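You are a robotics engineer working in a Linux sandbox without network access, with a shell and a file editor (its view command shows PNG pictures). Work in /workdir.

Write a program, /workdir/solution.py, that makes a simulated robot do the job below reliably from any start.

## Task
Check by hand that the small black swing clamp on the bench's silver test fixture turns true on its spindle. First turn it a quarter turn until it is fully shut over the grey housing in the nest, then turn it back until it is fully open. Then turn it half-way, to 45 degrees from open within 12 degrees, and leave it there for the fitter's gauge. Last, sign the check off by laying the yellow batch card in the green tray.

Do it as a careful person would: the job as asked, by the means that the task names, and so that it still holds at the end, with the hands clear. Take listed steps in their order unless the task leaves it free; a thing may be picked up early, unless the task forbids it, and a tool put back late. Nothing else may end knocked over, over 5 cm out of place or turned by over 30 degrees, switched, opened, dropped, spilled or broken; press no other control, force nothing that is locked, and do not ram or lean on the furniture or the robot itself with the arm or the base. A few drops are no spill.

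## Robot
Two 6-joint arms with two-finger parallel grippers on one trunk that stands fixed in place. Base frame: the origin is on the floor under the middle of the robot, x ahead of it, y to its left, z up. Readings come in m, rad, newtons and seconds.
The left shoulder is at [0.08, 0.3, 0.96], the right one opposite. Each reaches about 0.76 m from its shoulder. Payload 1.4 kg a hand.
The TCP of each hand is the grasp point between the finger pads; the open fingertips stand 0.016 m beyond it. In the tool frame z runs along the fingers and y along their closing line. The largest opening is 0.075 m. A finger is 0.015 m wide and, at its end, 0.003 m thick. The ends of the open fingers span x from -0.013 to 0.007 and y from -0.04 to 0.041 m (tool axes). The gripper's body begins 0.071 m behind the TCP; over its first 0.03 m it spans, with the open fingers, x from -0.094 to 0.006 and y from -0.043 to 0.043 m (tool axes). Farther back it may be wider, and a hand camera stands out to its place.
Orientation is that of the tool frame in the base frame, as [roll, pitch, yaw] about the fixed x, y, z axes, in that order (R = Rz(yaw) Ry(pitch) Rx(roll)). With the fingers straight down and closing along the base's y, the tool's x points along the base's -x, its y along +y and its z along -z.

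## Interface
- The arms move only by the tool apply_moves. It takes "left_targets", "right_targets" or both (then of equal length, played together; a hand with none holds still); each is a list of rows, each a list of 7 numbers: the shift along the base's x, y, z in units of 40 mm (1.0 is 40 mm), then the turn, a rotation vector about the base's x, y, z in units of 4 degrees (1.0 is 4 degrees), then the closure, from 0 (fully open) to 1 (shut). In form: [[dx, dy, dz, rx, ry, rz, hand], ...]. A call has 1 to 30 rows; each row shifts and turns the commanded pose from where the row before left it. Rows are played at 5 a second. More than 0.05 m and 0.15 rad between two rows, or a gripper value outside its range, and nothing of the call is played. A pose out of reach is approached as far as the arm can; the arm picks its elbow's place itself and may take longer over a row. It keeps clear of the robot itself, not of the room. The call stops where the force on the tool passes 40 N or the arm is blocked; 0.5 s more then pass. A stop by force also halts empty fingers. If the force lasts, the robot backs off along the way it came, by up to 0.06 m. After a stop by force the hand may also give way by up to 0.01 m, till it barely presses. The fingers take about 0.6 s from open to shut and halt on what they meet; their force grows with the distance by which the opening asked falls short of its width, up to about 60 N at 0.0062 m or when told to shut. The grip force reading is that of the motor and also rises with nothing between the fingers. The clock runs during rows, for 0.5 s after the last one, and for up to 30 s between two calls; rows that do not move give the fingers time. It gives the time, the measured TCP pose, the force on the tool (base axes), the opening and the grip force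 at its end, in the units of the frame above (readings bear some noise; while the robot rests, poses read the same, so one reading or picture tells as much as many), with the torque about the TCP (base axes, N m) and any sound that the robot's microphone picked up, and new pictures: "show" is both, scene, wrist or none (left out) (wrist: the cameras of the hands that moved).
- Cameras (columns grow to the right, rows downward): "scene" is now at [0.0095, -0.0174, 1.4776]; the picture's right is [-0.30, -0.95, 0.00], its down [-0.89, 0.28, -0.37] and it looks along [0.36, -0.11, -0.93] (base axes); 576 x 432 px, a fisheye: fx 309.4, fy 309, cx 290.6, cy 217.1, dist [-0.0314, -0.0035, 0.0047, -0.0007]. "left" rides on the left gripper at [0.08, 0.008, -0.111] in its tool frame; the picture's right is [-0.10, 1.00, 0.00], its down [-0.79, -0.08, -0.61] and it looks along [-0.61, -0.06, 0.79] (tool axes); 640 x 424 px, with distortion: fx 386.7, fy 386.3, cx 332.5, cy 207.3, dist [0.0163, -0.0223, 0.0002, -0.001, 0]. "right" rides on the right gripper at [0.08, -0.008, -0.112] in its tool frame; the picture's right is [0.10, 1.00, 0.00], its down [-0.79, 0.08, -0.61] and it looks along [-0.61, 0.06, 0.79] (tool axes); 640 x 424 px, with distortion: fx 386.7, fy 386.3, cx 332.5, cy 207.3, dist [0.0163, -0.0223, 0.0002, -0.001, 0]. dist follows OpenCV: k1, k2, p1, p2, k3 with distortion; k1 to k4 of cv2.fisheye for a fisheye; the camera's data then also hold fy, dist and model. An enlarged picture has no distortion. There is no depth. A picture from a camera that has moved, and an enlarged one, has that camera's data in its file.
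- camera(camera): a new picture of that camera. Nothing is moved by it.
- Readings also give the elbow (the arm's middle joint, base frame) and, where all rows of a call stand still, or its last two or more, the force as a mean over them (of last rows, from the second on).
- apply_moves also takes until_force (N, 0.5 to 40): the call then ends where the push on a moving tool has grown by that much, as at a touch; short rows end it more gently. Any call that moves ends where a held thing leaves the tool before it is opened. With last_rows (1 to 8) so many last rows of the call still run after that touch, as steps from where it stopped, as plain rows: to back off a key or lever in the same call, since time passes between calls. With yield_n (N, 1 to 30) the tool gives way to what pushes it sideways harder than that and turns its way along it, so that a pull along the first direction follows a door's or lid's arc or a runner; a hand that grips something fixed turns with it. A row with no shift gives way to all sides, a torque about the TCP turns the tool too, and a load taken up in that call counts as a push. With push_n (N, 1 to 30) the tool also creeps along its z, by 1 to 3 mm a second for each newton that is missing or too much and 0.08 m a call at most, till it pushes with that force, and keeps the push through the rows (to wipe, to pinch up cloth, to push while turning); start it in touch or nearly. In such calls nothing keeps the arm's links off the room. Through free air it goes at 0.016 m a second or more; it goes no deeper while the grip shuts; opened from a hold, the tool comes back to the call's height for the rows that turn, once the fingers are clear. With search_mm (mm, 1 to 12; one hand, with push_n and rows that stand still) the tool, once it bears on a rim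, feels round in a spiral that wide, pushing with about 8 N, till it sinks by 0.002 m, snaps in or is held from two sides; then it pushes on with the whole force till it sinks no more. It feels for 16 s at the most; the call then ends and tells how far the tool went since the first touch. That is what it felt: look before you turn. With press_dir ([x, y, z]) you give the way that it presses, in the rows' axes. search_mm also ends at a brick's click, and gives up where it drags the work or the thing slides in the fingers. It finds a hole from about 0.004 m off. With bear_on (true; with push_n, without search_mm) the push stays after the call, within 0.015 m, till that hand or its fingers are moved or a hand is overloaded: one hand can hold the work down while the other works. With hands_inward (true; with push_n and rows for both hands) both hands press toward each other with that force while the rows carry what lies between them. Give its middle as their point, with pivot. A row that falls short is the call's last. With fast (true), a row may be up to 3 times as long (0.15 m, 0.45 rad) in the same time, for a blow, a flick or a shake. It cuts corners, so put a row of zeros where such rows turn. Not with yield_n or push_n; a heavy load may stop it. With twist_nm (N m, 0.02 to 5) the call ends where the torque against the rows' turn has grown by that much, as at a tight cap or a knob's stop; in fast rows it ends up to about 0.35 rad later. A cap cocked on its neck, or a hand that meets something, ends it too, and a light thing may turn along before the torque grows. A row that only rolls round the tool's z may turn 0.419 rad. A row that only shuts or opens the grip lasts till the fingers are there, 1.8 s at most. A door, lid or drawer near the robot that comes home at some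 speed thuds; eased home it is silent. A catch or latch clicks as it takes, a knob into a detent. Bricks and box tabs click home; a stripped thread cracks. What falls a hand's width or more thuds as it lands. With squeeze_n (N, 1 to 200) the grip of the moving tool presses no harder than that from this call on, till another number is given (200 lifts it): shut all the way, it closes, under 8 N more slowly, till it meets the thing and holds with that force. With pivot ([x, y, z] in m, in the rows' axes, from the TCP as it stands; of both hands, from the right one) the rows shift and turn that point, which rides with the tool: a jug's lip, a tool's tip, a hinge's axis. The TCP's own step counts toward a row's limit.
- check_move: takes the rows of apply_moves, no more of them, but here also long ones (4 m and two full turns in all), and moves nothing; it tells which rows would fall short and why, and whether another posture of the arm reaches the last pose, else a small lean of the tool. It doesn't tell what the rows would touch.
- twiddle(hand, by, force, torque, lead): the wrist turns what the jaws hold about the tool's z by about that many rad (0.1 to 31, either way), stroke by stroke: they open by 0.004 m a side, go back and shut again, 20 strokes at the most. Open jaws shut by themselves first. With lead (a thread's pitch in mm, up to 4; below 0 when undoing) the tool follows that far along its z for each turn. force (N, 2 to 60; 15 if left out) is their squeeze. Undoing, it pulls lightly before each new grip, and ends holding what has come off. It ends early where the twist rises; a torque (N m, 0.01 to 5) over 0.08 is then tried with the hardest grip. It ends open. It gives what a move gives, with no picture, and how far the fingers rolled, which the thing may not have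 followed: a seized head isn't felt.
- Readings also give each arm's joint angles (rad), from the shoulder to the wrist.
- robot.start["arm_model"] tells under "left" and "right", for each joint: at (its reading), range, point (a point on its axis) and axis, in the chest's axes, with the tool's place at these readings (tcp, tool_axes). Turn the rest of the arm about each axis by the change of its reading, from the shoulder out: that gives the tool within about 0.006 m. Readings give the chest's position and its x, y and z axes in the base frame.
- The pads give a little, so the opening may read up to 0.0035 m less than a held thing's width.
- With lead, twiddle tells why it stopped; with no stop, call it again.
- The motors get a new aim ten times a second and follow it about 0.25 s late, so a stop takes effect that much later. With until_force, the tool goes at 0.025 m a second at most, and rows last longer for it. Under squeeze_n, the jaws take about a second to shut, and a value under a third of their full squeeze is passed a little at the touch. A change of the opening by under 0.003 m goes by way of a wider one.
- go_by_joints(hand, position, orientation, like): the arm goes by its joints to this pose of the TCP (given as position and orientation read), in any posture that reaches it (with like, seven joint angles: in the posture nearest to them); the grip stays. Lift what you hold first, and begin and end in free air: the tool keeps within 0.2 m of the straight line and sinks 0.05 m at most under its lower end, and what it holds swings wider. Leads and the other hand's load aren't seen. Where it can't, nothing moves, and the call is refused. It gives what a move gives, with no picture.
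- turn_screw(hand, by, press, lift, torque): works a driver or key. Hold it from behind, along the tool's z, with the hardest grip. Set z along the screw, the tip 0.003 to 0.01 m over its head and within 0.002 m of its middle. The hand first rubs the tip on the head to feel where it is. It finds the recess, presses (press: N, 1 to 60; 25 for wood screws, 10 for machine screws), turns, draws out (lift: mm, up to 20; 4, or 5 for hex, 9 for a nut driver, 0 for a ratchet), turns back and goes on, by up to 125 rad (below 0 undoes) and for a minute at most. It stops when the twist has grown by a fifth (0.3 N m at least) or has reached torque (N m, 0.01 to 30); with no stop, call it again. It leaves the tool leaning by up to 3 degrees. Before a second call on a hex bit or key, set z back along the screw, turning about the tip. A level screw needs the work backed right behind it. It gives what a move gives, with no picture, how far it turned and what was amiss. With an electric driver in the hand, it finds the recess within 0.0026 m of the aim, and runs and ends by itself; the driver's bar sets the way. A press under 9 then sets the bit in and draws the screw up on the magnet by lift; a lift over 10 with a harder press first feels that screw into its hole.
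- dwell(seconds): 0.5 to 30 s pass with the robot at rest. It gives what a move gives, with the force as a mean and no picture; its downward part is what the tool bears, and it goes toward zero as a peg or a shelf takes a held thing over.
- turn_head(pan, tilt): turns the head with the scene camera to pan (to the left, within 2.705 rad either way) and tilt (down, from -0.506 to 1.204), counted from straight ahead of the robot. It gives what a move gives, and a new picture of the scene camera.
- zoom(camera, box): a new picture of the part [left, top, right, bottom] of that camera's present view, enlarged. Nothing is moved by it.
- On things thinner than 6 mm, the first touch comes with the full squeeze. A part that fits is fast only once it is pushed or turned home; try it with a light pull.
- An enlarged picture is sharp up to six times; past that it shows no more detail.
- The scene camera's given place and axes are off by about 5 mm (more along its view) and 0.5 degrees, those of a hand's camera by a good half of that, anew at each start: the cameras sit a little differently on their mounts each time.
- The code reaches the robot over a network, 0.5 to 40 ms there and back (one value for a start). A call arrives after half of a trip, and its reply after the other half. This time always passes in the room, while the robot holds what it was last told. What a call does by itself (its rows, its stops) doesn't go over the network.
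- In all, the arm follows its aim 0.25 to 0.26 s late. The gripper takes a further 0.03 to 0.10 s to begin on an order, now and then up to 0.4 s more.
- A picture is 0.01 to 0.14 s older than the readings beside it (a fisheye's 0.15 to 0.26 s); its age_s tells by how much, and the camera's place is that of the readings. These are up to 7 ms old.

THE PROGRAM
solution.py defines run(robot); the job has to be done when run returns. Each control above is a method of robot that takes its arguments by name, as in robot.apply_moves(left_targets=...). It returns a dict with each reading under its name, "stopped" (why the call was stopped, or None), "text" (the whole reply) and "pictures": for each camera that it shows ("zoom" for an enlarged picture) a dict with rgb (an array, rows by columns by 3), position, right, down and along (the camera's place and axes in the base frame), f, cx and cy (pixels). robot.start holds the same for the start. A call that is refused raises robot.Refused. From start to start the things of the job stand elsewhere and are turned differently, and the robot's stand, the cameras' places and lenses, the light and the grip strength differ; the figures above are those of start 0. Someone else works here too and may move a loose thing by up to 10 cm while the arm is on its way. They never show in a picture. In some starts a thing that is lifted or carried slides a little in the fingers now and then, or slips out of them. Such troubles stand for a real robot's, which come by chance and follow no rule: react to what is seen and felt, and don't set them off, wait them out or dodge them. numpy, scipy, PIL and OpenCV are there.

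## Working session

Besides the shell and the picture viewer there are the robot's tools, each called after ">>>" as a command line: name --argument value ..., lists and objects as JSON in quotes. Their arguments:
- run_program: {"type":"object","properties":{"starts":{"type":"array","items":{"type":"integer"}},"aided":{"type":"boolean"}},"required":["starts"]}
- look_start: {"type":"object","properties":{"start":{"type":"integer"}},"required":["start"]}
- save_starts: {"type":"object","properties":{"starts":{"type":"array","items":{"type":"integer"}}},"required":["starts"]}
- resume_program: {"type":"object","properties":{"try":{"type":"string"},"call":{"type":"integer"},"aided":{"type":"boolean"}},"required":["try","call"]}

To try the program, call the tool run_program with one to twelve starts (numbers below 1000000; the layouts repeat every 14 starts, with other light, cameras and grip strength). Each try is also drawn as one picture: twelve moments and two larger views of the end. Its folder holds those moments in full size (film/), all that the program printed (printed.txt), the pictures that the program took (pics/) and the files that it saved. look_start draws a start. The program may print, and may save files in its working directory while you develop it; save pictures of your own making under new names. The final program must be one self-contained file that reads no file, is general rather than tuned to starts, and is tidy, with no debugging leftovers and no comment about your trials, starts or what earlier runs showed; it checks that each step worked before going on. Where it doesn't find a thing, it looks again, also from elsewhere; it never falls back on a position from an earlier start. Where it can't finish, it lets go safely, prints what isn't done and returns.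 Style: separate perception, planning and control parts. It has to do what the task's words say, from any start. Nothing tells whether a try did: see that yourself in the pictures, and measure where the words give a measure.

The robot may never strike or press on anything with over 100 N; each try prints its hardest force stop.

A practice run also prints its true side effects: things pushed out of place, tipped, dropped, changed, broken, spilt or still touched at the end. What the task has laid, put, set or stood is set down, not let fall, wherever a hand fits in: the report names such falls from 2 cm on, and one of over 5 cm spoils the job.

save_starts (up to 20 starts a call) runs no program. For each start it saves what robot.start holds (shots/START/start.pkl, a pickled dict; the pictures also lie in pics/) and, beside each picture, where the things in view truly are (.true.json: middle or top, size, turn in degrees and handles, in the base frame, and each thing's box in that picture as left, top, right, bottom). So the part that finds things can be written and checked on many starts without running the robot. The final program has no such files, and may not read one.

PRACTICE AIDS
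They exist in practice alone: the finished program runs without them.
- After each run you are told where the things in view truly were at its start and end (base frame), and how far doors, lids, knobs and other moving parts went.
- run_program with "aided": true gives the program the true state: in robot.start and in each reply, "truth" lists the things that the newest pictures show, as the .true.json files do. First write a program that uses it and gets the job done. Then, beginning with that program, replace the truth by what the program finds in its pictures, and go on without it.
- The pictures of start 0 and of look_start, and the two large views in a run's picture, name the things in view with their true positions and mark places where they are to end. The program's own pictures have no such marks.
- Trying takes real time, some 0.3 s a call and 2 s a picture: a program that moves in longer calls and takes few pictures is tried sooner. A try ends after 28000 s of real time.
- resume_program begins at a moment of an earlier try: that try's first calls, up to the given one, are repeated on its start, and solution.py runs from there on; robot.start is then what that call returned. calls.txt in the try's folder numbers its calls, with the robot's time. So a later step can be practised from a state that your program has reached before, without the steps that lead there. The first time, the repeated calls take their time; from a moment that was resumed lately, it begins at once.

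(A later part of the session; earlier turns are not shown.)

```bash
cd /workdir/dev; ls; cat p4_plan.py
```

```text
base.py
clean_030.py
clean_035.py
dbg.py
dv.py
e1.py
e2.py
e3.py
e4.py
e5.py
e6.py
e7.py
ed.py
fit.py
mk.sh
mont.py
odd.py
p1_head.py
p2_see.py
p3_eyes.py
p4_plan.py
p5_ctl.py
t1.py
t10.py
t11.py
t12.py
t13.py
t14.py
t15.py
t16.py
t17.py
t18.py
t19.py
t2.py
t20.py
t21.py
t22.py
t23.py
t24.py
t25.py
t26.py
t27.py
t3.py
t4.py
t5.py
t6.py
t7.py
t8.py
t9.py
# =============================================================================
# Planning
# =============================================================================


class Kinematics:
    NEUTRAL = np.array([0.0, 0.7, 1.3, 0.3, 1.57, 0.0])
    ELBOW, LEAST_BEND, MARGIN = 2, 0.45, 0.06

    def __init__(self, start, side):
        model, chest = start["arm_model"][side], np.array(start["chest position"])
        self.joints = [i for i, axis in enumerate(model["axis"]) if any(axis)]
        self.at, self.range, points, axes = (np.array(model[key])[self.joints]
                                             for key in ("at", "range", "point", "axis"))
        self.points, self.axes = points + chest, axes / np.linalg.norm(axes, axis=1)[:, None]
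        self.tool = Pose(chest + model["tcp"], Rotation.from_matrix(np.transpose(model["tool_axes"])).as_matrix())
        self.shoulder = self.points[0]

    def forward(self, angles):
        """The tool's pose, and each joint's point and axis."""
        link, points, axes = Pose(np.zeros(3), np.eye(3)), [], []
        for point, axis, turn in zip(self.points, self.axes, angles - self.at):
            points.append(link.place(point))
            axes.append(link.R @ axis)
            turned = rotation(axis * turn)
            link = Pose(link.place(point - turned @ point), link.R @ turned)
        return Pose(link.place(self.tool.p), link.R @ self.tool.R), np.array(points), np.array(axes)

    def solve(self, goal):
        """Joint angles for a pose, clear of the joints' ends and of a straight elbow; or None."""
        low, high = self.range[:, 0] + self.MARGIN, self.range[:, 1] - self.MARGIN
        low[self.ELBOW] = self.LEAST_BEND
        angles = self.NEUTRAL
        for _ in range(40):
            pose, points, axes = self.forward(angles)
            error = np.r_[goal.p - pose.p, 0.2 * cv2.Rodrigues(goal.R @ pose.R.T)[0].ravel()]
            if np.linalg.norm(error) < 3e-4:
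                return angles
            jacobian = np.vstack([np.cross(axes, pose.p - points).T, 0.2 * axes.T])
            step = np.linalg.solve(jacobian.T @ jacobian + 1e-4 * np.eye(6), jacobian.T @ error)
            angles = np.clip(angles + step * min(1, 0.4 / abs(step).max()), low, high)
        return None

    def reaches(self, *poses):
        return all(self.solve(pose) is not None for pose in poses)

    def bend(self, pose):
        """How far the elbow is bent (rad) with the tool at this pose; 0 if it is out of reach."""
        angles = self.solve(pose)
        return 0 if angles is None else angles[self.ELBOW]

    def azimuth(self, point):
        return bearing(point - self.shoulder)


def rest_pose(kinematics, aside=50):
    """Drawn in above the bench's level and swung outward, out of the head camera's way."""
    yaw = aside * np.sign(kinematics.shoulder[1])
    return Pose(kinematics.shoulder + spin(yaw) @ [0.27, 0, 0.13], tool_axes(yaw, 75))


# ---- The clamp --------------------------------------------------------------

Stroke = namedtuple("Stroke", "by_ends back yaw dip start end")
GRIP_HEIGHT = 0.026         # of the TCP above the underside of the clamp's arm
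MOST_SKEW = 9               # of the tab held by its ends; past its diagonal it creeps round in the jaws
MOST_ALIGNING = 14          # turn that closing on the tab's faces may give it
# By this much the TCP stays short of the tab, to gain reach, when it holds the ends or the faces.
ENDS_BACK, FACES_BACK = 0.003, 0.008
# Dips of the hand and least bends of the elbow, from the most comfortable to the farthest reaching.
# Pointing upward lowers the wrist; a straighter elbow makes its friction read as a greater force.
GRIP_POSTURES = ((-4, 0.7), (-4, 0.6), (-8, 0.6), (-10, 0.45))


def grip_pose(post, heading, angle, yaw, dip, by_ends=False):
    """The hand on the tab of a clamp that points toward heading."""
    on_tab = spin(heading) @ [TAB_MIDDLE if by_ends else 0, 0, clamp_lift(angle) + GRIP_HEIGHT]
    return Pose(post + on_tab, tool_axes(yaw, dip))


def grip_range(kinematics, post, open_heading, faces_back, wanted):
    """A dip, and the least and greatest yaw with which the hand then gets to the tab."""
    azimuth = kinematics.azimuth(post)
    post = post + spin(azimuth) @ [0.004, 0, 0]

    def limit(dip, bend, way, back):
        yaw, heading = azimuth, open_heading + HALF_WAY
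        while kinematics.bend(grip_pose(post, heading, HALF_WAY, yaw + way, dip, way > 0).backed(back)) >= bend:
            yaw += way
        return yaw

    for dip, bend in GRIP_POSTURES:
        low, high = limit(dip, bend, -1, faces_back), limit(dip, bend, 1, ENDS_BACK)
        if high - low >= wanted:
            break
    return dip, low, high


def plan_stroke(kinematics, post, open_heading, angle, goal):
    """The grip that takes the clamp nearest to the goal without letting go, or None."""
    # Shutting it home takes the firmer grip; only opening needs nearly a quarter turn's range.
    faces_back, wanted = (FACES_BACK, 83) if goal == OPEN else (0, 75)
    dip, low, high = grip_range(kinematics, post, open_heading, faces_back, wanted)
    strokes = []
    yaw, last_yaw = np.clip(open_heading + np.array([angle, goal]), low, high)
    if abs(yaw - open_heading - angle) <= MOST_ALIGNING:
        strokes.append(Stroke(False, faces_back, yaw, dip, yaw - open_heading, last_yaw - open_heading))
    square, gap = open_heading + 90, 90 - (high - low)
    # While it shuts, the clamp's friction holds that creep back, so more skew may bridge a wide gap.
    most_skew = np.clip(gap - 4, MOST_SKEW, 2 * MOST_SKEW) if goal > angle else MOST_SKEW
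    skew = max(np.clip(square + goal - high, 0, most_skew), square + angle - high)
    by_ends = Stroke(True, ENDS_BACK, square + angle - skew, dip, angle, min(goal, high + skew - square))
    if skew <= most_skew:
        strokes.append(by_ends)
    strokes = [stroke for stroke in strokes if abs(stroke.end - goal) < max(abs(angle - goal) - 4, 1)]
    if not strokes and goal == OPEN and skew < 3 * MOST_SKEW:
        # A hold this askew has to last only until a square one is in reach.
        return by_ends._replace(end=angle - skew)
    return min(strokes, key=lambda stroke: abs(stroke.end - goal), default=None)


# ---- The card ---------------------------------------------------------------

Press = namedtuple("Press", "point shift hand merit")
Lay = namedtuple("Lay", "path room")
OVERHANG = 0.038            # wanted, of the card's outermost corner
LEAST_INSET = 0.016         # planned, of the card's middle from the edge
FINGER_INSET = 0.016        # least, of pressing fingers, which would else tip the card off
CREEP = 0.25                # share of a slide by which they creep ahead on the card
PINCH_DIP, PINCH_OPENING = 25, 0.05
LAY_OPENING = 0.034
CARRY_ROOM = 0.05           # over the rim, since the hand may be lower than it reads
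HOVER = 0.09                # height from which the hand comes down to the card
SHOULDER_STIFFNESS = 60     # N m per rad


def overhang(card, edge):
    return -edge.local(card.place(CARD[0][1]))[:, 0].min()


def inset(card, edge):
    return edge.local(card.p)[0]


def wanted_inset(card, edge):
    return max(overhang(card, edge) + inset(card, edge) - OVERHANG, LEAST_INSET)


def gap_to_tray(card, tray):
    rim, corners = rectangle(TRAY_SIZE)[:, :2], CARD[0][1]
    card_outside = outside_by(rim, tray.local(card.place(corners))[:, :2]).min()
    tray_outside = outside_by(corners[:, :2], card.local(tray.place(rectangle(TRAY_SIZE)))[:, :2]).min()
    return min(card_outside, tray_outside)


def hand_hull(opening):
    """Points on the outside of the fingers, the gripper's body and the camera, in the tool frame."""
    sections = ((TIP, -0.013, 0.003), (0.0, -0.022, 0.006), (-0.02, -0.035, 0.011),
                (-0.045, -0.06, 0.02), (-0.071, -0.094, 0.028))
    fingers = [(x, side * (opening / 2 + thickness), z)
               for z, back, thickness in sections for x in (back, 0.007) for side in (-1, 1)]
    body = [(x, y, z) for x in (-0.094, 0.006) for y in (-0.045, 0.045) for z in (-0.071, -0.101, -0.13)]
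    camera = [(x, y, z) for x in (0.066, 0.094) for y in (-0.022, 0.022) for z in (-0.126, -0.098)]
    return np.array(fingers + body + camera)


def clears_tray(hand, opening, tray):
    hull = hand.place(hand_hull(opening))
    beside, above = -tray_margin(hull, tray) - TRAY_WALL, hull[:, 2] - tray.p[2] - TRAY_HEIGHT
    return np.maximum(beside, above).min() > 0.012


def pinch_pose(kinematics, card, edge):
    """The hand with its fingertips above and below the middle of what overhangs."""
    along = np.arange(-0.09, 0.09, 0.001)
    line = edge.place(np.c_[np.full(len(along), -0.013), along + edge.local(card.p)[1], 0 * along])
    chord = line[outside_by(CARD[0][1][:, :2], card.local(line)[:, :2]) < 0]
    if not len(chord):
        return None
    outward = np.sign(kinematics.shoulder[1])
    axes = tool_axes(edge.heading + 4 * outward, PINCH_DIP, 90 * outward)
    off_edge = np.clip(overhang(card, edge) - 0.014, 0.006, 0.011)
    tips = chord.mean(0) + edge.R[:, 0] * (0.013 - off_edge) + axes[:, 0] * 0.002
    return Pose(tips, axes).backed(TIP)


def in_jaws(card):
    """A card's pose in the tool frame, laid into the plane between the shut fingers."""
    length = card.R[:, 0] * [1, 0, 1] / np.hypot(card.R[0, 0], card.R[2, 0])
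    normal = np.array([0, np.sign(card.R[1, 2]), 0])
    return Pose(card.p * [1, 0, 1], np.c_[length, np.cross(normal, length), normal])


def pinched(card, hand):
    """The pose in the tool frame that a level card takes when the fingers shut on it."""
    axes = tool_axes(bearing(hand.R[:, 2]), 0, 90 * np.sign(hand.R[2, 1]))
    return in_jaws(Pose(hand.backed(-TIP).p, axes).backed(TIP).relative(card))


def can_pinch(kinematics, card, tray, edge):
    """The card overhangs well, clear of the tray, and not too far across the robot's body."""
    if not -0.012 < inset(card, edge) - wanted_inset(card, edge) < 0.006 or gap_to_tray(card, tray) < 0.008:
        return False
    pose = pinch_pose(kinematics, card, edge)
    return (pose is not None and pose.p[1] * np.sign(kinematics.shoulder[1]) > -0.045
            and clears_tray(pose, PINCH_OPENING, tray)
            and kinematics.reaches(*(pose.shifted([x, 0, z]) for x, z in
                                     ((-0.04, 0), (-0.04, HOVER), (0, 0), (0.02, 0.14), (0.07, 0.14)))))


def plan_slides(kinematics, card, tray, edge):
    """Straight shifts that take the card to a place where this arm can pinch it, or None."""
    if can_pinch(kinematics, card, tray, edge):
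        return []
    outward = edge.R[:, 0] * (wanted_inset(card, edge) - inset(card, edge))
    least_gap = min(gap_to_tray(card, tray) - 0.002, 0.015)

    def free(*corners):
        return all(gap_to_tray(card.shifted(a + (b - a) * t), tray) > least_gap
                   for a, b in zip(corners, corners[1:]) for t in np.linspace(0, 1, 12))

    for aside in sorted(np.arange(-0.30, 0.301, 0.02), key=abs):
        sideways = edge.R[:, 1] * aside
        shift = outward + sideways
        if all(gap_to_tray(card.shifted(shift), tray) > 0.02 and
               can_pinch(kinematics, card.shifted(shift + edge.R[:, 1] * miss), tray, edge) for miss in (-0.01, 0.01)):
            if free(0 * shift, shift):
                return [shift]
            if free(0 * shift, sideways, shift):
                return [sideways, outward]
    return None


def press_point(card, edge, shift):
    """Where to press so that the fingers stay on the card and over the bench."""
    wanted = edge.R[:, 0] * max(FINGER_INSET + 0.012 - inset(card.shifted(shift), edge), 0) - CREEP * shift
    points = card.p + np.linspace(0, 1, 30)[:, None] * wanted
    return points[outside_by(CARD[0][1][:, :2], card.local(points)[:, :2]) < -0.015][-1]


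def plan_press(kinematics, card, tray, edge, shift):
    """The steepest hand that can press on the card and slide it by the shift, or by a part of it; or None."""
    for share in (1, 0.5, 0.25):
        part = share * shift
        point = press_point(card, edge, part)
        for aside, dip in product((0, 20, -20, 40, -40), range(75, 44, -5)):
            hand = Pose(point, tool_axes(kinematics.azimuth(point + part / 2) + aside, dip)).backed(TIP)
            if (all(clears_tray(hand.shifted(t * part), 0, tray) for t in np.linspace(0, 1, 10))
                    and kinematics.reaches(*(hand.shifted(along + height * UP)
                                             for along in (0, part) for height in (-0.02, HOVER)))):
                return Press(point, part, hand, share * (dip - abs(aside) / 4))
    return None


def press_depth(kinematics, point, force):
    """How far below a surface to aim for this force; the arm gives more the farther it reaches."""
    return force * max(np.linalg.norm((point - kinematics.shoulder) * LEVEL), 0.39) ** 2 / SHOULDER_STIFFNESS


def lay_dip(height):
    """The hand steepens as it sinks into the tray, to keep clear of the rim."""
    return np.interp(height, (0.014, 0.06), (58, PINCH_DIP))


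def lay_path(spot, yaw, roll, held):
    """Poses and openings that let a held card down, from where its far edge bears."""
    heights = np.arange(0.02, 0.08, 0.001)
    far_edge = heights - (held.place(CARD[0][1])[:, 2].max() - TIP) * np.sin(np.radians(lay_dip(heights)))
    path = []
    for step, height in enumerate(np.linspace(heights[abs(far_edge).argmin()], 0.014, 7)):
        axes, opening = tool_axes(yaw, lay_dip(height), roll), LAY_OPENING * (step / 6) ** 1.5
        lower_tip = [0, -np.sign(axes[2, 1]) * opening / 2, TIP]
        path.append((Pose(spot + UP * height - axes @ lower_tip, axes), opening))
    return path


def carried(hand, held, tray):
    """The hand at the height at which the held card passes over the tray's rim."""
    lowest = hand.place(held.place(CARD[0][1]))[:, 2].min()
    return hand.shifted(UP * (tray.p[2] + TRAY_HEIGHT + CARRY_ROOM - lowest))


def plan_put_back(hand, held, card, tray, edge):
    """The path that lays the card, which this hand has pinched, farther in on the bench."""
    shifts = [edge.R @ [inward, aside, 0] for inward in (0.06, 0.04, 0.02) for aside in (0, 0.03, -0.03)]
    shift = max(shifts, key=lambda shift: min(gap_to_tray(card.shifted(shift), tray), 0.025))
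    spot = np.r_[hand.backed(-TIP).p[:2], card.p[2]] + shift
    return lay_path(spot, bearing(hand.R[:, 2]), 90 * np.sign(hand.R[2, 1]), held)


def plan_lay(kinematics, held, tray):
    """The way of laying the card (given in the tool frame) with the most room, or None."""
    roll = 90 * np.sign(kinematics.shoulder[1])
    spots = tray.place([(x, y, TRAY_FLOOR) for x in np.arange(-0.11, 0.111, 0.005)
                        for y in np.arange(-0.08, 0.081, 0.005)])
    azimuth, options = kinematics.azimuth(tray.p), []
    for yaw in azimuth + np.arange(-80, 81, 8):
        path = lay_path(np.zeros(3), yaw, roll, held)
        laid = (held.place(CARD[0][1]) - [0, 0, TIP]) @ tool_axes(yaw, 0, roll).T
        laid = np.vstack([laid + spin(yaw) @ [ahead, 0, 0] for ahead in (0, 0.012)])
        room = tray_margin(spots[:, None] + laid, tray).min(1)
        hand = np.vstack([pose.place(hand_hull(opening)) for pose, opening in path])
        above_rim = hand[:, 2] + TRAY_FLOOR - TRAY_HEIGHT
        low = above_rim < 0.03
        clear = np.maximum(tray_margin(spots[:, None] + hand[low], tray), 1.5 * above_rim[low])
        room = np.minimum(np.minimum(room, clear.min(1)), 0.03) + 0.05 * room
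        options.append((room.max() - 4e-5 * abs(yaw - azimuth), yaw, spots[room.argmax()]))
    for room, yaw, spot in sorted(options, key=lambda option: -option[0]):
        path = lay_path(spot, yaw, roll, held)
        first, last = path[0][0], path[-1][0]
        if room > -0.005 and kinematics.reaches(carried(first, held, tray), first, last, last.backed(0.09)):
            return Lay(path, room)
    return None


def plan_pick(kinematics, card, tray, edge):
    """The effort for this arm to get the card into the tray, and the slides that come first."""
    slides = plan_slides(kinematics, card, tray, edge)
    if slides is None:
        return np.inf, None
    card = card.shifted(sum(slides))
    lay = plan_lay(kinematics, pinched(card, pinch_pose(kinematics, card, edge)), tray)
    if lay is None:
        return np.inf, None
    return sum(np.abs(slide).sum() + 0.05 for slide in slides) - 4 * lay.room, slides
```

```bash
cd /workdir/dev; cat p5_ctl.py
```

```text
# =============================================================================
# Control
# =============================================================================


class Setback(Exception):
    """Something was not as expected; the step may be tried afresh."""


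class Arm:
    """One soft arm: keeps track of the commanded pose, which the measured one trails."""

    def __init__(self, robot, side):
        self.robot, self.side = robot, side
        self.kinematics = Kinematics(robot.start, side)
        self.read(robot.start)
        self.camera = HandCamera(robot, self)
        self.command, self.opening = self.pose, min(self.width, JAW_SPAN)

    def read(self, reply):
        axes = Rotation.from_euler("xyz", reply[self.side + "_orientation"]).as_matrix()
        self.pose = Pose(np.array(reply[self.side + "_position"]), axes)
        self.angles = np.array(reply[self.side + "_joint angles"])[self.kinematics.joints]
        self.width = reply[self.side + "_width"]
        self.torque = np.array(reply[self.side + "_wrist_torque"])

    def follow(self, path, step=0.03, turn=7.0, rest=1, **options):
        """Command (pose, opening) pairs in rows of at most this step and turn, then rest."""
        rows = []
        for pose, opening in path:
            shift, twist = pose.p - self.command.p, np.degrees(turn_between(self.command.R, pose.R))
            count = int(np.ceil(max(np.linalg.norm(shift) / step, np.linalg.norm(twist) / turn, 1)))
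            for width in np.linspace(self.opening, opening, count + 1)[1:]:
                rows.append([*(shift / 0.04 / count), *(twist / 4 / count), np.clip(1 - width / JAW_SPAN, 0, 1)])
            self.command, self.opening = pose, opening
        rows = np.array(rows + [[0] * 6 + rows[-1][6:]] * rest)
        fell_short = False
        for chunk in np.array_split(rows, -(-len(rows) // 30)):
            reply = self.robot.apply_moves(**{self.side + "_targets": chunk.tolist()}, **options)
            self.read(reply)
            if reply["stopped"]:
                self.command = self.pose
                raise Setback(f"the {self.side} arm was stopped: {reply['stopped']}")
            fell_short |= "as far as the arm can" in reply["text"]
        if fell_short:
            self.command = self.pose

    def move(self, *poses, **options):
        self.follow([(pose, self.opening) for pose in poses], **options)

    def shift(self, by, **options):
        self.move(self.command.shifted(by), **options)

    def set_jaws(self, opening, squeeze=None):
        options = {"squeeze_n": squeeze} if squeeze else {}
        self.follow([(self.command, opening)], rest=4, **options)

    def travel(self, goal, opening=None, step=0.03):
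        """Go through free air with the joints turning evenly."""
        angles = self.kinematics.solve(goal)
        if angles is None:
            raise Setback(f"a pose is out of the {self.side} arm's reach")
        count = int(abs(angles - self.angles).max() / 0.06) + 2
        poses = [self.kinematics.forward(a)[0] for a in np.linspace(self.angles, angles, count)[1:-1]]
        self.follow([(pose, self.opening if opening is None else opening) for pose in poses + [goal]], step)
        if np.linalg.norm(goal.p - self.command.p) > 0.01:
            self.move(goal, step=0.015)

    def reach(self, goal, tolerance=0.002, tries=4, step=0.008):
        """Bring the measured pose to the goal, leading the command by what the arm trails."""
        for _ in range(tries):
            self.move(Pose(self.command.p + goal.p - self.pose.p, goal.R @ self.pose.R.T @ self.command.R),
                      step=step, turn=3.5)
            if np.linalg.norm(goal.p - self.pose.p) < tolerance:
                break
        return np.linalg.norm(goal.p - self.pose.p)

    def rest(self):
        """Rise clear of the things on the bench and draw aside."""
        goal = rest_pose(self.kinematics)
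        if np.linalg.norm(goal.p - self.pose.p) < 0.03:
            return
        rise = goal.p[2] - 0.045 - self.command.p[2]
        if rise > 0.01:
            inward = -spin(self.kinematics.azimuth(self.command.p))[:, 0]
            risen = [self.command.shifted(rise * UP + drawn * inward) for drawn in (0, 0.02, 0.04, 0.06)]
            self.move(next(filter(self.kinematics.reaches, risen), risen[-1]), step=0.02)
        self.travel(goal)


class ClampHand:
    """Turns the clamp in strokes, and checks each with the head camera."""

    STANDOFF, SQUEEZE = 0.085, 40
    STOP_TORQUE = {SHUT: 0.7, OPEN: 0.45}

    def __init__(self, eyes, arm, open_clamp):
        self.eyes, self.arm, self.open_clamp = eyes, arm, open_clamp
        self.angle, self.post, self.dip = OPEN, open_clamp.p, GRIP_POSTURES[0][0]

    def standoff(self, yaw, distance=STANDOFF, above=0.008):
        return grip_pose(self.post, yaw, self.angle, yaw, self.dip).backed(distance).shifted(above * UP)

    def circle_to(self, yaw, opening, distance=STANDOFF):
        start = bearing(self.arm.command.R[:, 2])
        yaws = np.linspace(start, yaw, int(abs(yaw - start) / 5) + 2)[1:]
        self.arm.follow([(self.standoff(y, distance), opening) for y in yaws])

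    def sight(self, within):
        """Locate the post with the hand's camera."""
        expected = Pose(self.post, spin(self.angle) @ self.open_clamp.R)
        for _ in range(2):
            seen = self.arm.camera.find(clamp_model(self.angle), expected, within, least=0.55)
            if seen:
                self.post = seen.p
                return
        raise Setback("the hand's camera does not see the clamp")

    def come_near(self):
        """Come up to the clamp from a little below, since the hand's camera looks upward."""
        for aside, above in ((0, -0.02), (-15, -0.04), (15, 0.0)):
            yaw = self.arm.kinematics.azimuth(self.post) + aside
            try:
                self.arm.travel(self.standoff(yaw, 0.115, above), 0.066)
                self.sight(0.06)
                self.arm.move(self.standoff(yaw, 0.075, -0.015), step=0.012)
                self.sight(0.03)
                return
            except Setback as setback:
                print("Trying again:", setback)
        raise Unfinished("the hand does not find its way to the clamp")

    def take_hold(self, stroke):
        arm, self.dip = self.arm, stroke.dip

        def grip():
            return grip_pose(self.post, self.open_clamp.heading + self.angle, self.angle,
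                             stroke.yaw, stroke.dip, stroke.by_ends)

        self.circle_to(stroke.yaw, 0.066 if stroke.by_ends else 0.04)
        arm.move(grip().backed(0.065).shifted(-0.01 * UP), step=0.008)
        self.sight(0.03)
        arm.reach(grip().backed(0.048), tries=2)
        self.sight(0.012)
        arm.reach(grip().backed(0.03))
        # The nearly straight elbow overshoots unless the last stretch is slow.
        goal = grip().backed(stroke.back)
        if not arm.kinematics.reaches(goal) or arm.reach(goal, tolerance=0.004, tries=3, step=0.002) > 0.007:
            raise Setback("the hand does not get to the clamp's tab")
        arm.set_jaws(0, self.SQUEEZE)
        self.check_hold(stroke)

    def check_hold(self, stroke):
        if abs(self.arm.width - (TAB_LENGTH if stroke.by_ends else TAB_THICKNESS)) > 0.006:
            raise Setback("the clamp's tab is not in the fingers")

    def swing(self, start, end):
        """Carry the tab round the spindle, which sinks as it shuts, as far as the arm reaches."""
        hand = self.arm.command
        angles = np.linspace(start, end, int(abs(end - start) / 2.5) + 2)[1:]
        path = [hand.swung(self.post, a - start).shifted(UP * (clamp_lift(a) - clamp_lift(start))) for a in angles]
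        while path and not self.arm.kinematics.reaches(path[-1]):
            path.pop()
        self.arm.move(hand, *path, rest=2)

    def turn_home(self, stroke, stop):
        """Turn on in small steps until the stop is felt; True if it was."""
        way = 1 if stop == SHUT else -1
        angle = way * max(way * stroke.end - 6, way * stroke.start)
        self.swing(stroke.start, angle)
        while way * (angle - stroke.end) < 16:
            self.swing(angle, angle + 2 * way)
            angle += 2 * way
            if -way * self.arm.torque[2] > self.STOP_TORQUE[stop] and way * (angle - stroke.end) > -1:
                return True
        return False

    def let_go(self, opening):
        """Open and back off, rising, since the arm droops as it draws in."""
        arm, height = self.arm, self.arm.command.p[2] + 0.022
        for _ in range(4):
            with suppress(Setback):
                arm.set_jaws(opening)
                hand, rise = arm.command, UP * (height - arm.command.p[2])
                distance = max(self.STANDOFF - (self.post - hand.p) @ hand.R[:, 2], 0.02)
                arm.move(hand.backed(0.006).shifted(rise / 2), hand.backed(0.014).shifted(rise),
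                         hand.backed(distance).shifted(rise), step=0.006)
                return
        raise Unfinished("the hand does not come free of the clamp")

    def inspect(self):
        """Swing the hand out of the head camera's way and read the clamp's angle."""
        side = -np.sign(self.arm.kinematics.shoulder[1])
        for aside, distance in ((38, 0.1), (45, 0.16)):
            self.circle_to(self.arm.kinematics.azimuth(self.post) + side * aside, self.arm.opening, distance)
            angle = self.eyes.clamp_angle(self.open_clamp)
            if angle is not None:
                return angle
        raise Unfinished("the clamp's angle cannot be seen")

    def turn_to(self, goal):
        for _ in range(10):
            stroke = plan_stroke(self.arm.kinematics, self.post, self.open_clamp.heading, self.angle, goal)
            if stroke is None:
                break
            at_stop = False
            try:
                self.take_hold(stroke)
                if goal != HALF_WAY and abs(stroke.end - goal) < 1:
                    at_stop = self.turn_home(stroke, goal)
                else:
                    self.swing(stroke.start, stroke.end)
            except Setback as setback:
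                print("Trying again:", setback)
            finally:
                self.let_go(0.066 if stroke.by_ends else 0.04)
            self.angle = self.inspect()
            if abs(self.angle - goal) < (6 if goal == HALF_WAY else 5 * at_stop):
                print(f"The clamp stands at {round(self.angle)} degrees from open.")
                return
        raise Unfinished(f"the clamp did not get to {goal:.0f} degrees")


class CardHands:
    """Slides the card over the bench's edge, pinches it there and lays it in the tray."""

    SQUEEZE, LEAST_PRESS, MOST_PRESS = 20, 6, 12

    def __init__(self, eyes, arms):
        self.eyes, self.arms = eyes, arms
        self.force = self.LEAST_PRESS

    def sight(self, arm, expected, within):
        seen = arm.camera.find(CARD, expected, within, least=0.4)
        if not seen:
            raise Setback("the card is not where it was")
        return seen

    def check_unmoved(self, card, by_hand):
        """Ask the head camera, or, if the arm hides the card from it, the less exact one on the hand."""
        by_head = self.eyes.card_near(card)
        if np.linalg.norm(((by_head or by_hand).p - card.p) * LEVEL) > (0.005 if by_head else 0.025):
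            raise Setback("the card has been moved")

    def press(self, arm, goal):
        """Lower the shut fingers until they stall on the card, then a little more."""
        arm.reach(goal.shifted(0.005 * UP), tries=1)
        for _ in range(8):
            before = arm.pose.p[2]
            arm.shift(-0.004 * UP)
            if before - arm.pose.p[2] < 0.0015 and arm.pose.p[2] < goal.p[2] + 0.006:
                arm.shift((0.003 - press_depth(arm.kinematics, arm.pose.p, self.force)) * UP, step=0.01)
                return
        raise Setback("the fingers did not meet the card")

    def drag(self, arm, card, edge, point, shift):
        """Draw the card along under the fingers that press on the point, watching it."""
        start, goal, length = arm.pose.p, card.p + shift, np.linalg.norm(shift)
        short, slip = min(0.04, length / 2), 0.015
        for _ in range(16):
            seen = self.eyes.card_near(card)
            if seen and np.linalg.norm(seen.p - card.p) > slip:
                self.force = min(self.force + 2, self.MOST_PRESS)
                break
            if seen:
                card, short, slip = seen, 0, 0.015
            left, before = (goal - card.p) * LEVEL, arm.pose.p
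            way = left / (np.linalg.norm(left) + 1e-9)
            spare = edge.local(point + before - start)[0] - FINGER_INSET
            step = min(left @ shift / length - short, spare / max(-way @ edge.R[:, 0], 0.1), 0.04)
            if (step < 0.002 or np.linalg.norm(before - start) > 1.5 * length + 0.015
                    or np.linalg.norm((arm.command.p - before) * LEVEL) > 0.065):
                break
            now, then = (press_depth(arm.kinematics, before + way * along, self.force) for along in (0, step))
            arm.shift(way * step + UP * (now - then), step=0.006)
            card = card.shifted((arm.pose.p - before) * LEVEL)
            slip += 0.4 * np.linalg.norm(arm.pose.p - before)

    def slide(self, survey, shift):
        card, _, edge = survey
        plans = [(plan, arm) for arm in self.arms if (plan := plan_press(arm.kinematics, *survey, shift))]
        if not plans:
            raise Unfinished("the card is out of reach")
        (point, shift, pose, _), arm = max(plans, key=lambda option: option[0].merit)
        arm.travel(pose.shifted(HOVER * UP), PINCH_OPENING)
        arm.camera.take()
        arm.follow([(pose.shifted(0.05 * UP), 0)], step=0.015, rest=4, squeeze_n=self.SQUEEZE)
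        seen = self.sight(arm, card, 0.05)
        try:
            arm.reach(pose.shifted(seen.p - card.p + 0.018 * UP), tries=1)
            seen = self.sight(arm, seen, 0.02)
            self.check_unmoved(card, seen)
            self.press(arm, pose.shifted(seen.p - card.p))
            self.drag(arm, card, edge, point, shift)
            # Take the strain out of the arm, or it would spring ahead as it lifts.
            arm.shift((arm.pose.p - arm.command.p) * LEVEL, step=0.006)
        finally:
            arm.shift((arm.pose.p[2] + 0.045 - arm.command.p[2]) * UP, step=0.01)

    def pinch(self, arm, card, edge):
        """Shut the fingers on the overhang.

        Gives the card's pose in the tool frame, and the offset that takes places
        from the head camera's frame to that of the arm's readings.
        """
        pose, outward = pinch_pose(arm.kinematics, card, edge), -edge.R[:, 0]
        clear = outward * (overhang(card, edge) - 0.005)
        arm.travel(pose.shifted(clear + HOVER * UP), PINCH_OPENING)
        arm.move(pose.shifted(clear + 0.06 * UP), step=0.015)
        seen = self.sight(arm, card, 0.045)
        offset = seen.p - card.p
        try:
            for short in (clear, 0.01 * outward):
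                arm.reach(pose.shifted(offset + short), tolerance=0.004, tries=2)
                self.check_unmoved(card, seen)
                hand = self.eyes.hand_near(arm.pose.shifted(-offset), arm.width)
                if hand:
                    offset = arm.pose.p - hand.p
            arm.reach(pose.shifted(offset), tolerance=0.003, tries=3)
        except Setback:
            arm.move(Pose(np.r_[(pose.p + offset + clear)[:2], arm.command.p[2]], pose.R), step=0.008)
            raise
        held = pinched(Pose(card.p + offset, spin(seen.heading)), arm.pose)
        arm.set_jaws(0, self.SQUEEZE)
        return held, offset

    def check_load(self, arm, held, offset):
        """The card's pose in the tool frame, updated if the head camera sees it in the fingers."""
        self.eyes.look()
        hand = arm.pose.shifted(-offset)
        card = self.eyes.held_card(hand, held)
        if card:
            return in_jaws(hand.relative(card))
        if self.eyes.lying_card() or not arm.camera.sees_held_card():
            raise Setback("the card is not in the fingers")
        return held

    def go_over(self, arm, tray, held):
        """Hold the card over its place in the tray; the path on which to lay it down."""
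        lay = plan_lay(arm.kinematics, held, tray)
        if lay is None:
            raise Setback("the card does not fit into the tray from here")
        arm.move(carried(lay.path[0][0], held, tray), step=0.015, turn=4)
        return lay.path

    def carry(self, arm, tray, held, offset):
        """Bring the card over the tray, from a place where the head camera sees both well."""
        lookout = arm.command
        for _ in range(3):
            held = self.check_load(arm, held, offset)
            tray = self.eyes.tray(tray) or tray
            path = self.go_over(arm, tray.shifted(offset), held)
            now = self.check_load(arm, held, offset)
            if not self.eyes.tray_has_moved(tray):
                has_slid = np.linalg.norm(now.p - held.p) > 0.018
                return self.go_over(arm, tray.shifted(offset), now) if has_slid else path
            arm.move(lookout, step=0.015, turn=4)
        raise Setback("the tray does not stay in its place")

    def touch_down(self, arm, expected):
        """Lower the held card until its far edge bears; by how much the command led the hand before."""
        arm.reach(expected.shifted(0.035 * UP), tries=1)
        lead = arm.command.p - arm.pose.p
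        while arm.pose.p[2] > expected.p[2] - 0.03 and (arm.pose.p + lead - arm.command.p)[2] < 0.008:
            arm.shift(-0.005 * UP)
        return lead

    def lay(self, arm, path):
        """Set the card's far edge down, then let its near edge slide off the lower finger."""
        try:
            lead = self.touch_down(arm, path[0][0])
            rises = np.linspace(arm.pose.p[2] - path[0][0].p[2], 0, len(path))
            arm.follow([(pose.shifted(lead + rise * UP), opening) for (pose, opening), rise in zip(path, rises)],
                       step=0.003, turn=2)
        finally:
            hand = arm.command
            away = hand.shifted(-0.012 * spin(bearing(hand.R[:, 2]))[:, 0] + 0.008 * UP)
            arm.follow([(away, LAY_OPENING), (away.backed(0.03), LAY_OPENING)], step=0.004)
            arm.move(away.backed(0.08), step=0.01)

    def transfer(self, arm, survey):
        """Pinch the card and lay it in the tray; failing that, back on the bench."""
        held, offset = self.pinch(arm, survey.card, survey.edge)
        card, tray, edge = (pose.shifted(offset) for pose in survey)
        hand, inward = arm.command, edge.R[:, 0]
        try:
            # The robot takes it for a loss when the fingers shut further in the lift; the cameras tell.
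            with suppress(Setback):
                arm.move(hand.shifted(0.065 * UP + 0.015 * inward), step=0.008)
            arm.move(*(carried(hand.shifted(by * inward), held, tray) for by in (0.02, 0.07)), step=0.008)
            path = self.carry(arm, survey.tray, held, offset)
        except Setback:
            self.eyes.look()
            if not self.eyes.lying_card():
                way_back = plan_put_back(hand, held, card, tray, edge)
                arm.move(carried(way_back[0][0], held, tray), step=0.015, turn=4)
                self.lay(arm, way_back)
            raise
        self.lay(arm, path)

    def put_in_tray(self):
        for _ in range(12):
            for arm in self.arms:
                arm.rest()
            survey = self.eyes.survey()
            if not survey.card or not survey.tray:
                raise Unfinished("the card or the tray cannot be found")
            if lies_in(survey.card, survey.tray):
                print("The card lies in the tray.")
                return
            if not survey.edge:
                raise Unfinished("the card does not lie flat by the bench's edge")
            plans = [(*plan_pick(arm.kinematics, *survey), arm) for arm in self.arms]
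            _, slides, arm = min(plans, key=lambda plan: plan[0])
            if slides is None:
                raise Unfinished("there is no free way for the card to the bench's edge and into the tray")
            try:
                if slides:
                    self.slide(survey, slides[0])
                else:
                    self.transfer(arm, survey)
            except Setback as setback:
                print("Trying again:", setback)
        raise Unfinished("the card did not get into the tray")


# =============================================================================
# The job
# =============================================================================


def check_clamp(eyes, arms, to_do):
    open_clamp = eyes.find_clamp()
    if open_clamp is None:
        raise Unfinished("the clamp cannot be found")
    arm = min(arms, key=lambda arm: np.linalg.norm(arm.kinematics.shoulder - open_clamp.p))
    hand = ClampHand(eyes, arm, open_clamp)
    hand.come_near()
    for goal in (SHUT, OPEN, HALF_WAY):
        hand.turn_to(goal)
        to_do.pop(0)


def withdraw(arms):
    for arm in arms:
        try:
            arm.rest()
        except Setback as setback:
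            print("An arm stays where it is, as", setback)


def run(robot):
    to_do = ["shut the clamp", "open the clamp", "set the clamp half-way", "lay the card in the tray"]
    eyes, arms = Eyes(robot), [Arm(robot, side) for side in ("left", "right")]
    try:
        withdraw(arms)
        if not eyes.survey().card or eyes.bench is None:
            raise Unfinished("no card is seen lying on the bench")
        check_clamp(eyes, arms, to_do)
        CardHands(eyes, arms).put_in_tray()
        print("Done.")
    except (Unfinished, Setback, robot.Refused) as trouble:
        withdraw(arms)
        print(f"Stopped, as {trouble}. Not done: {', '.join(to_do)}.")
```

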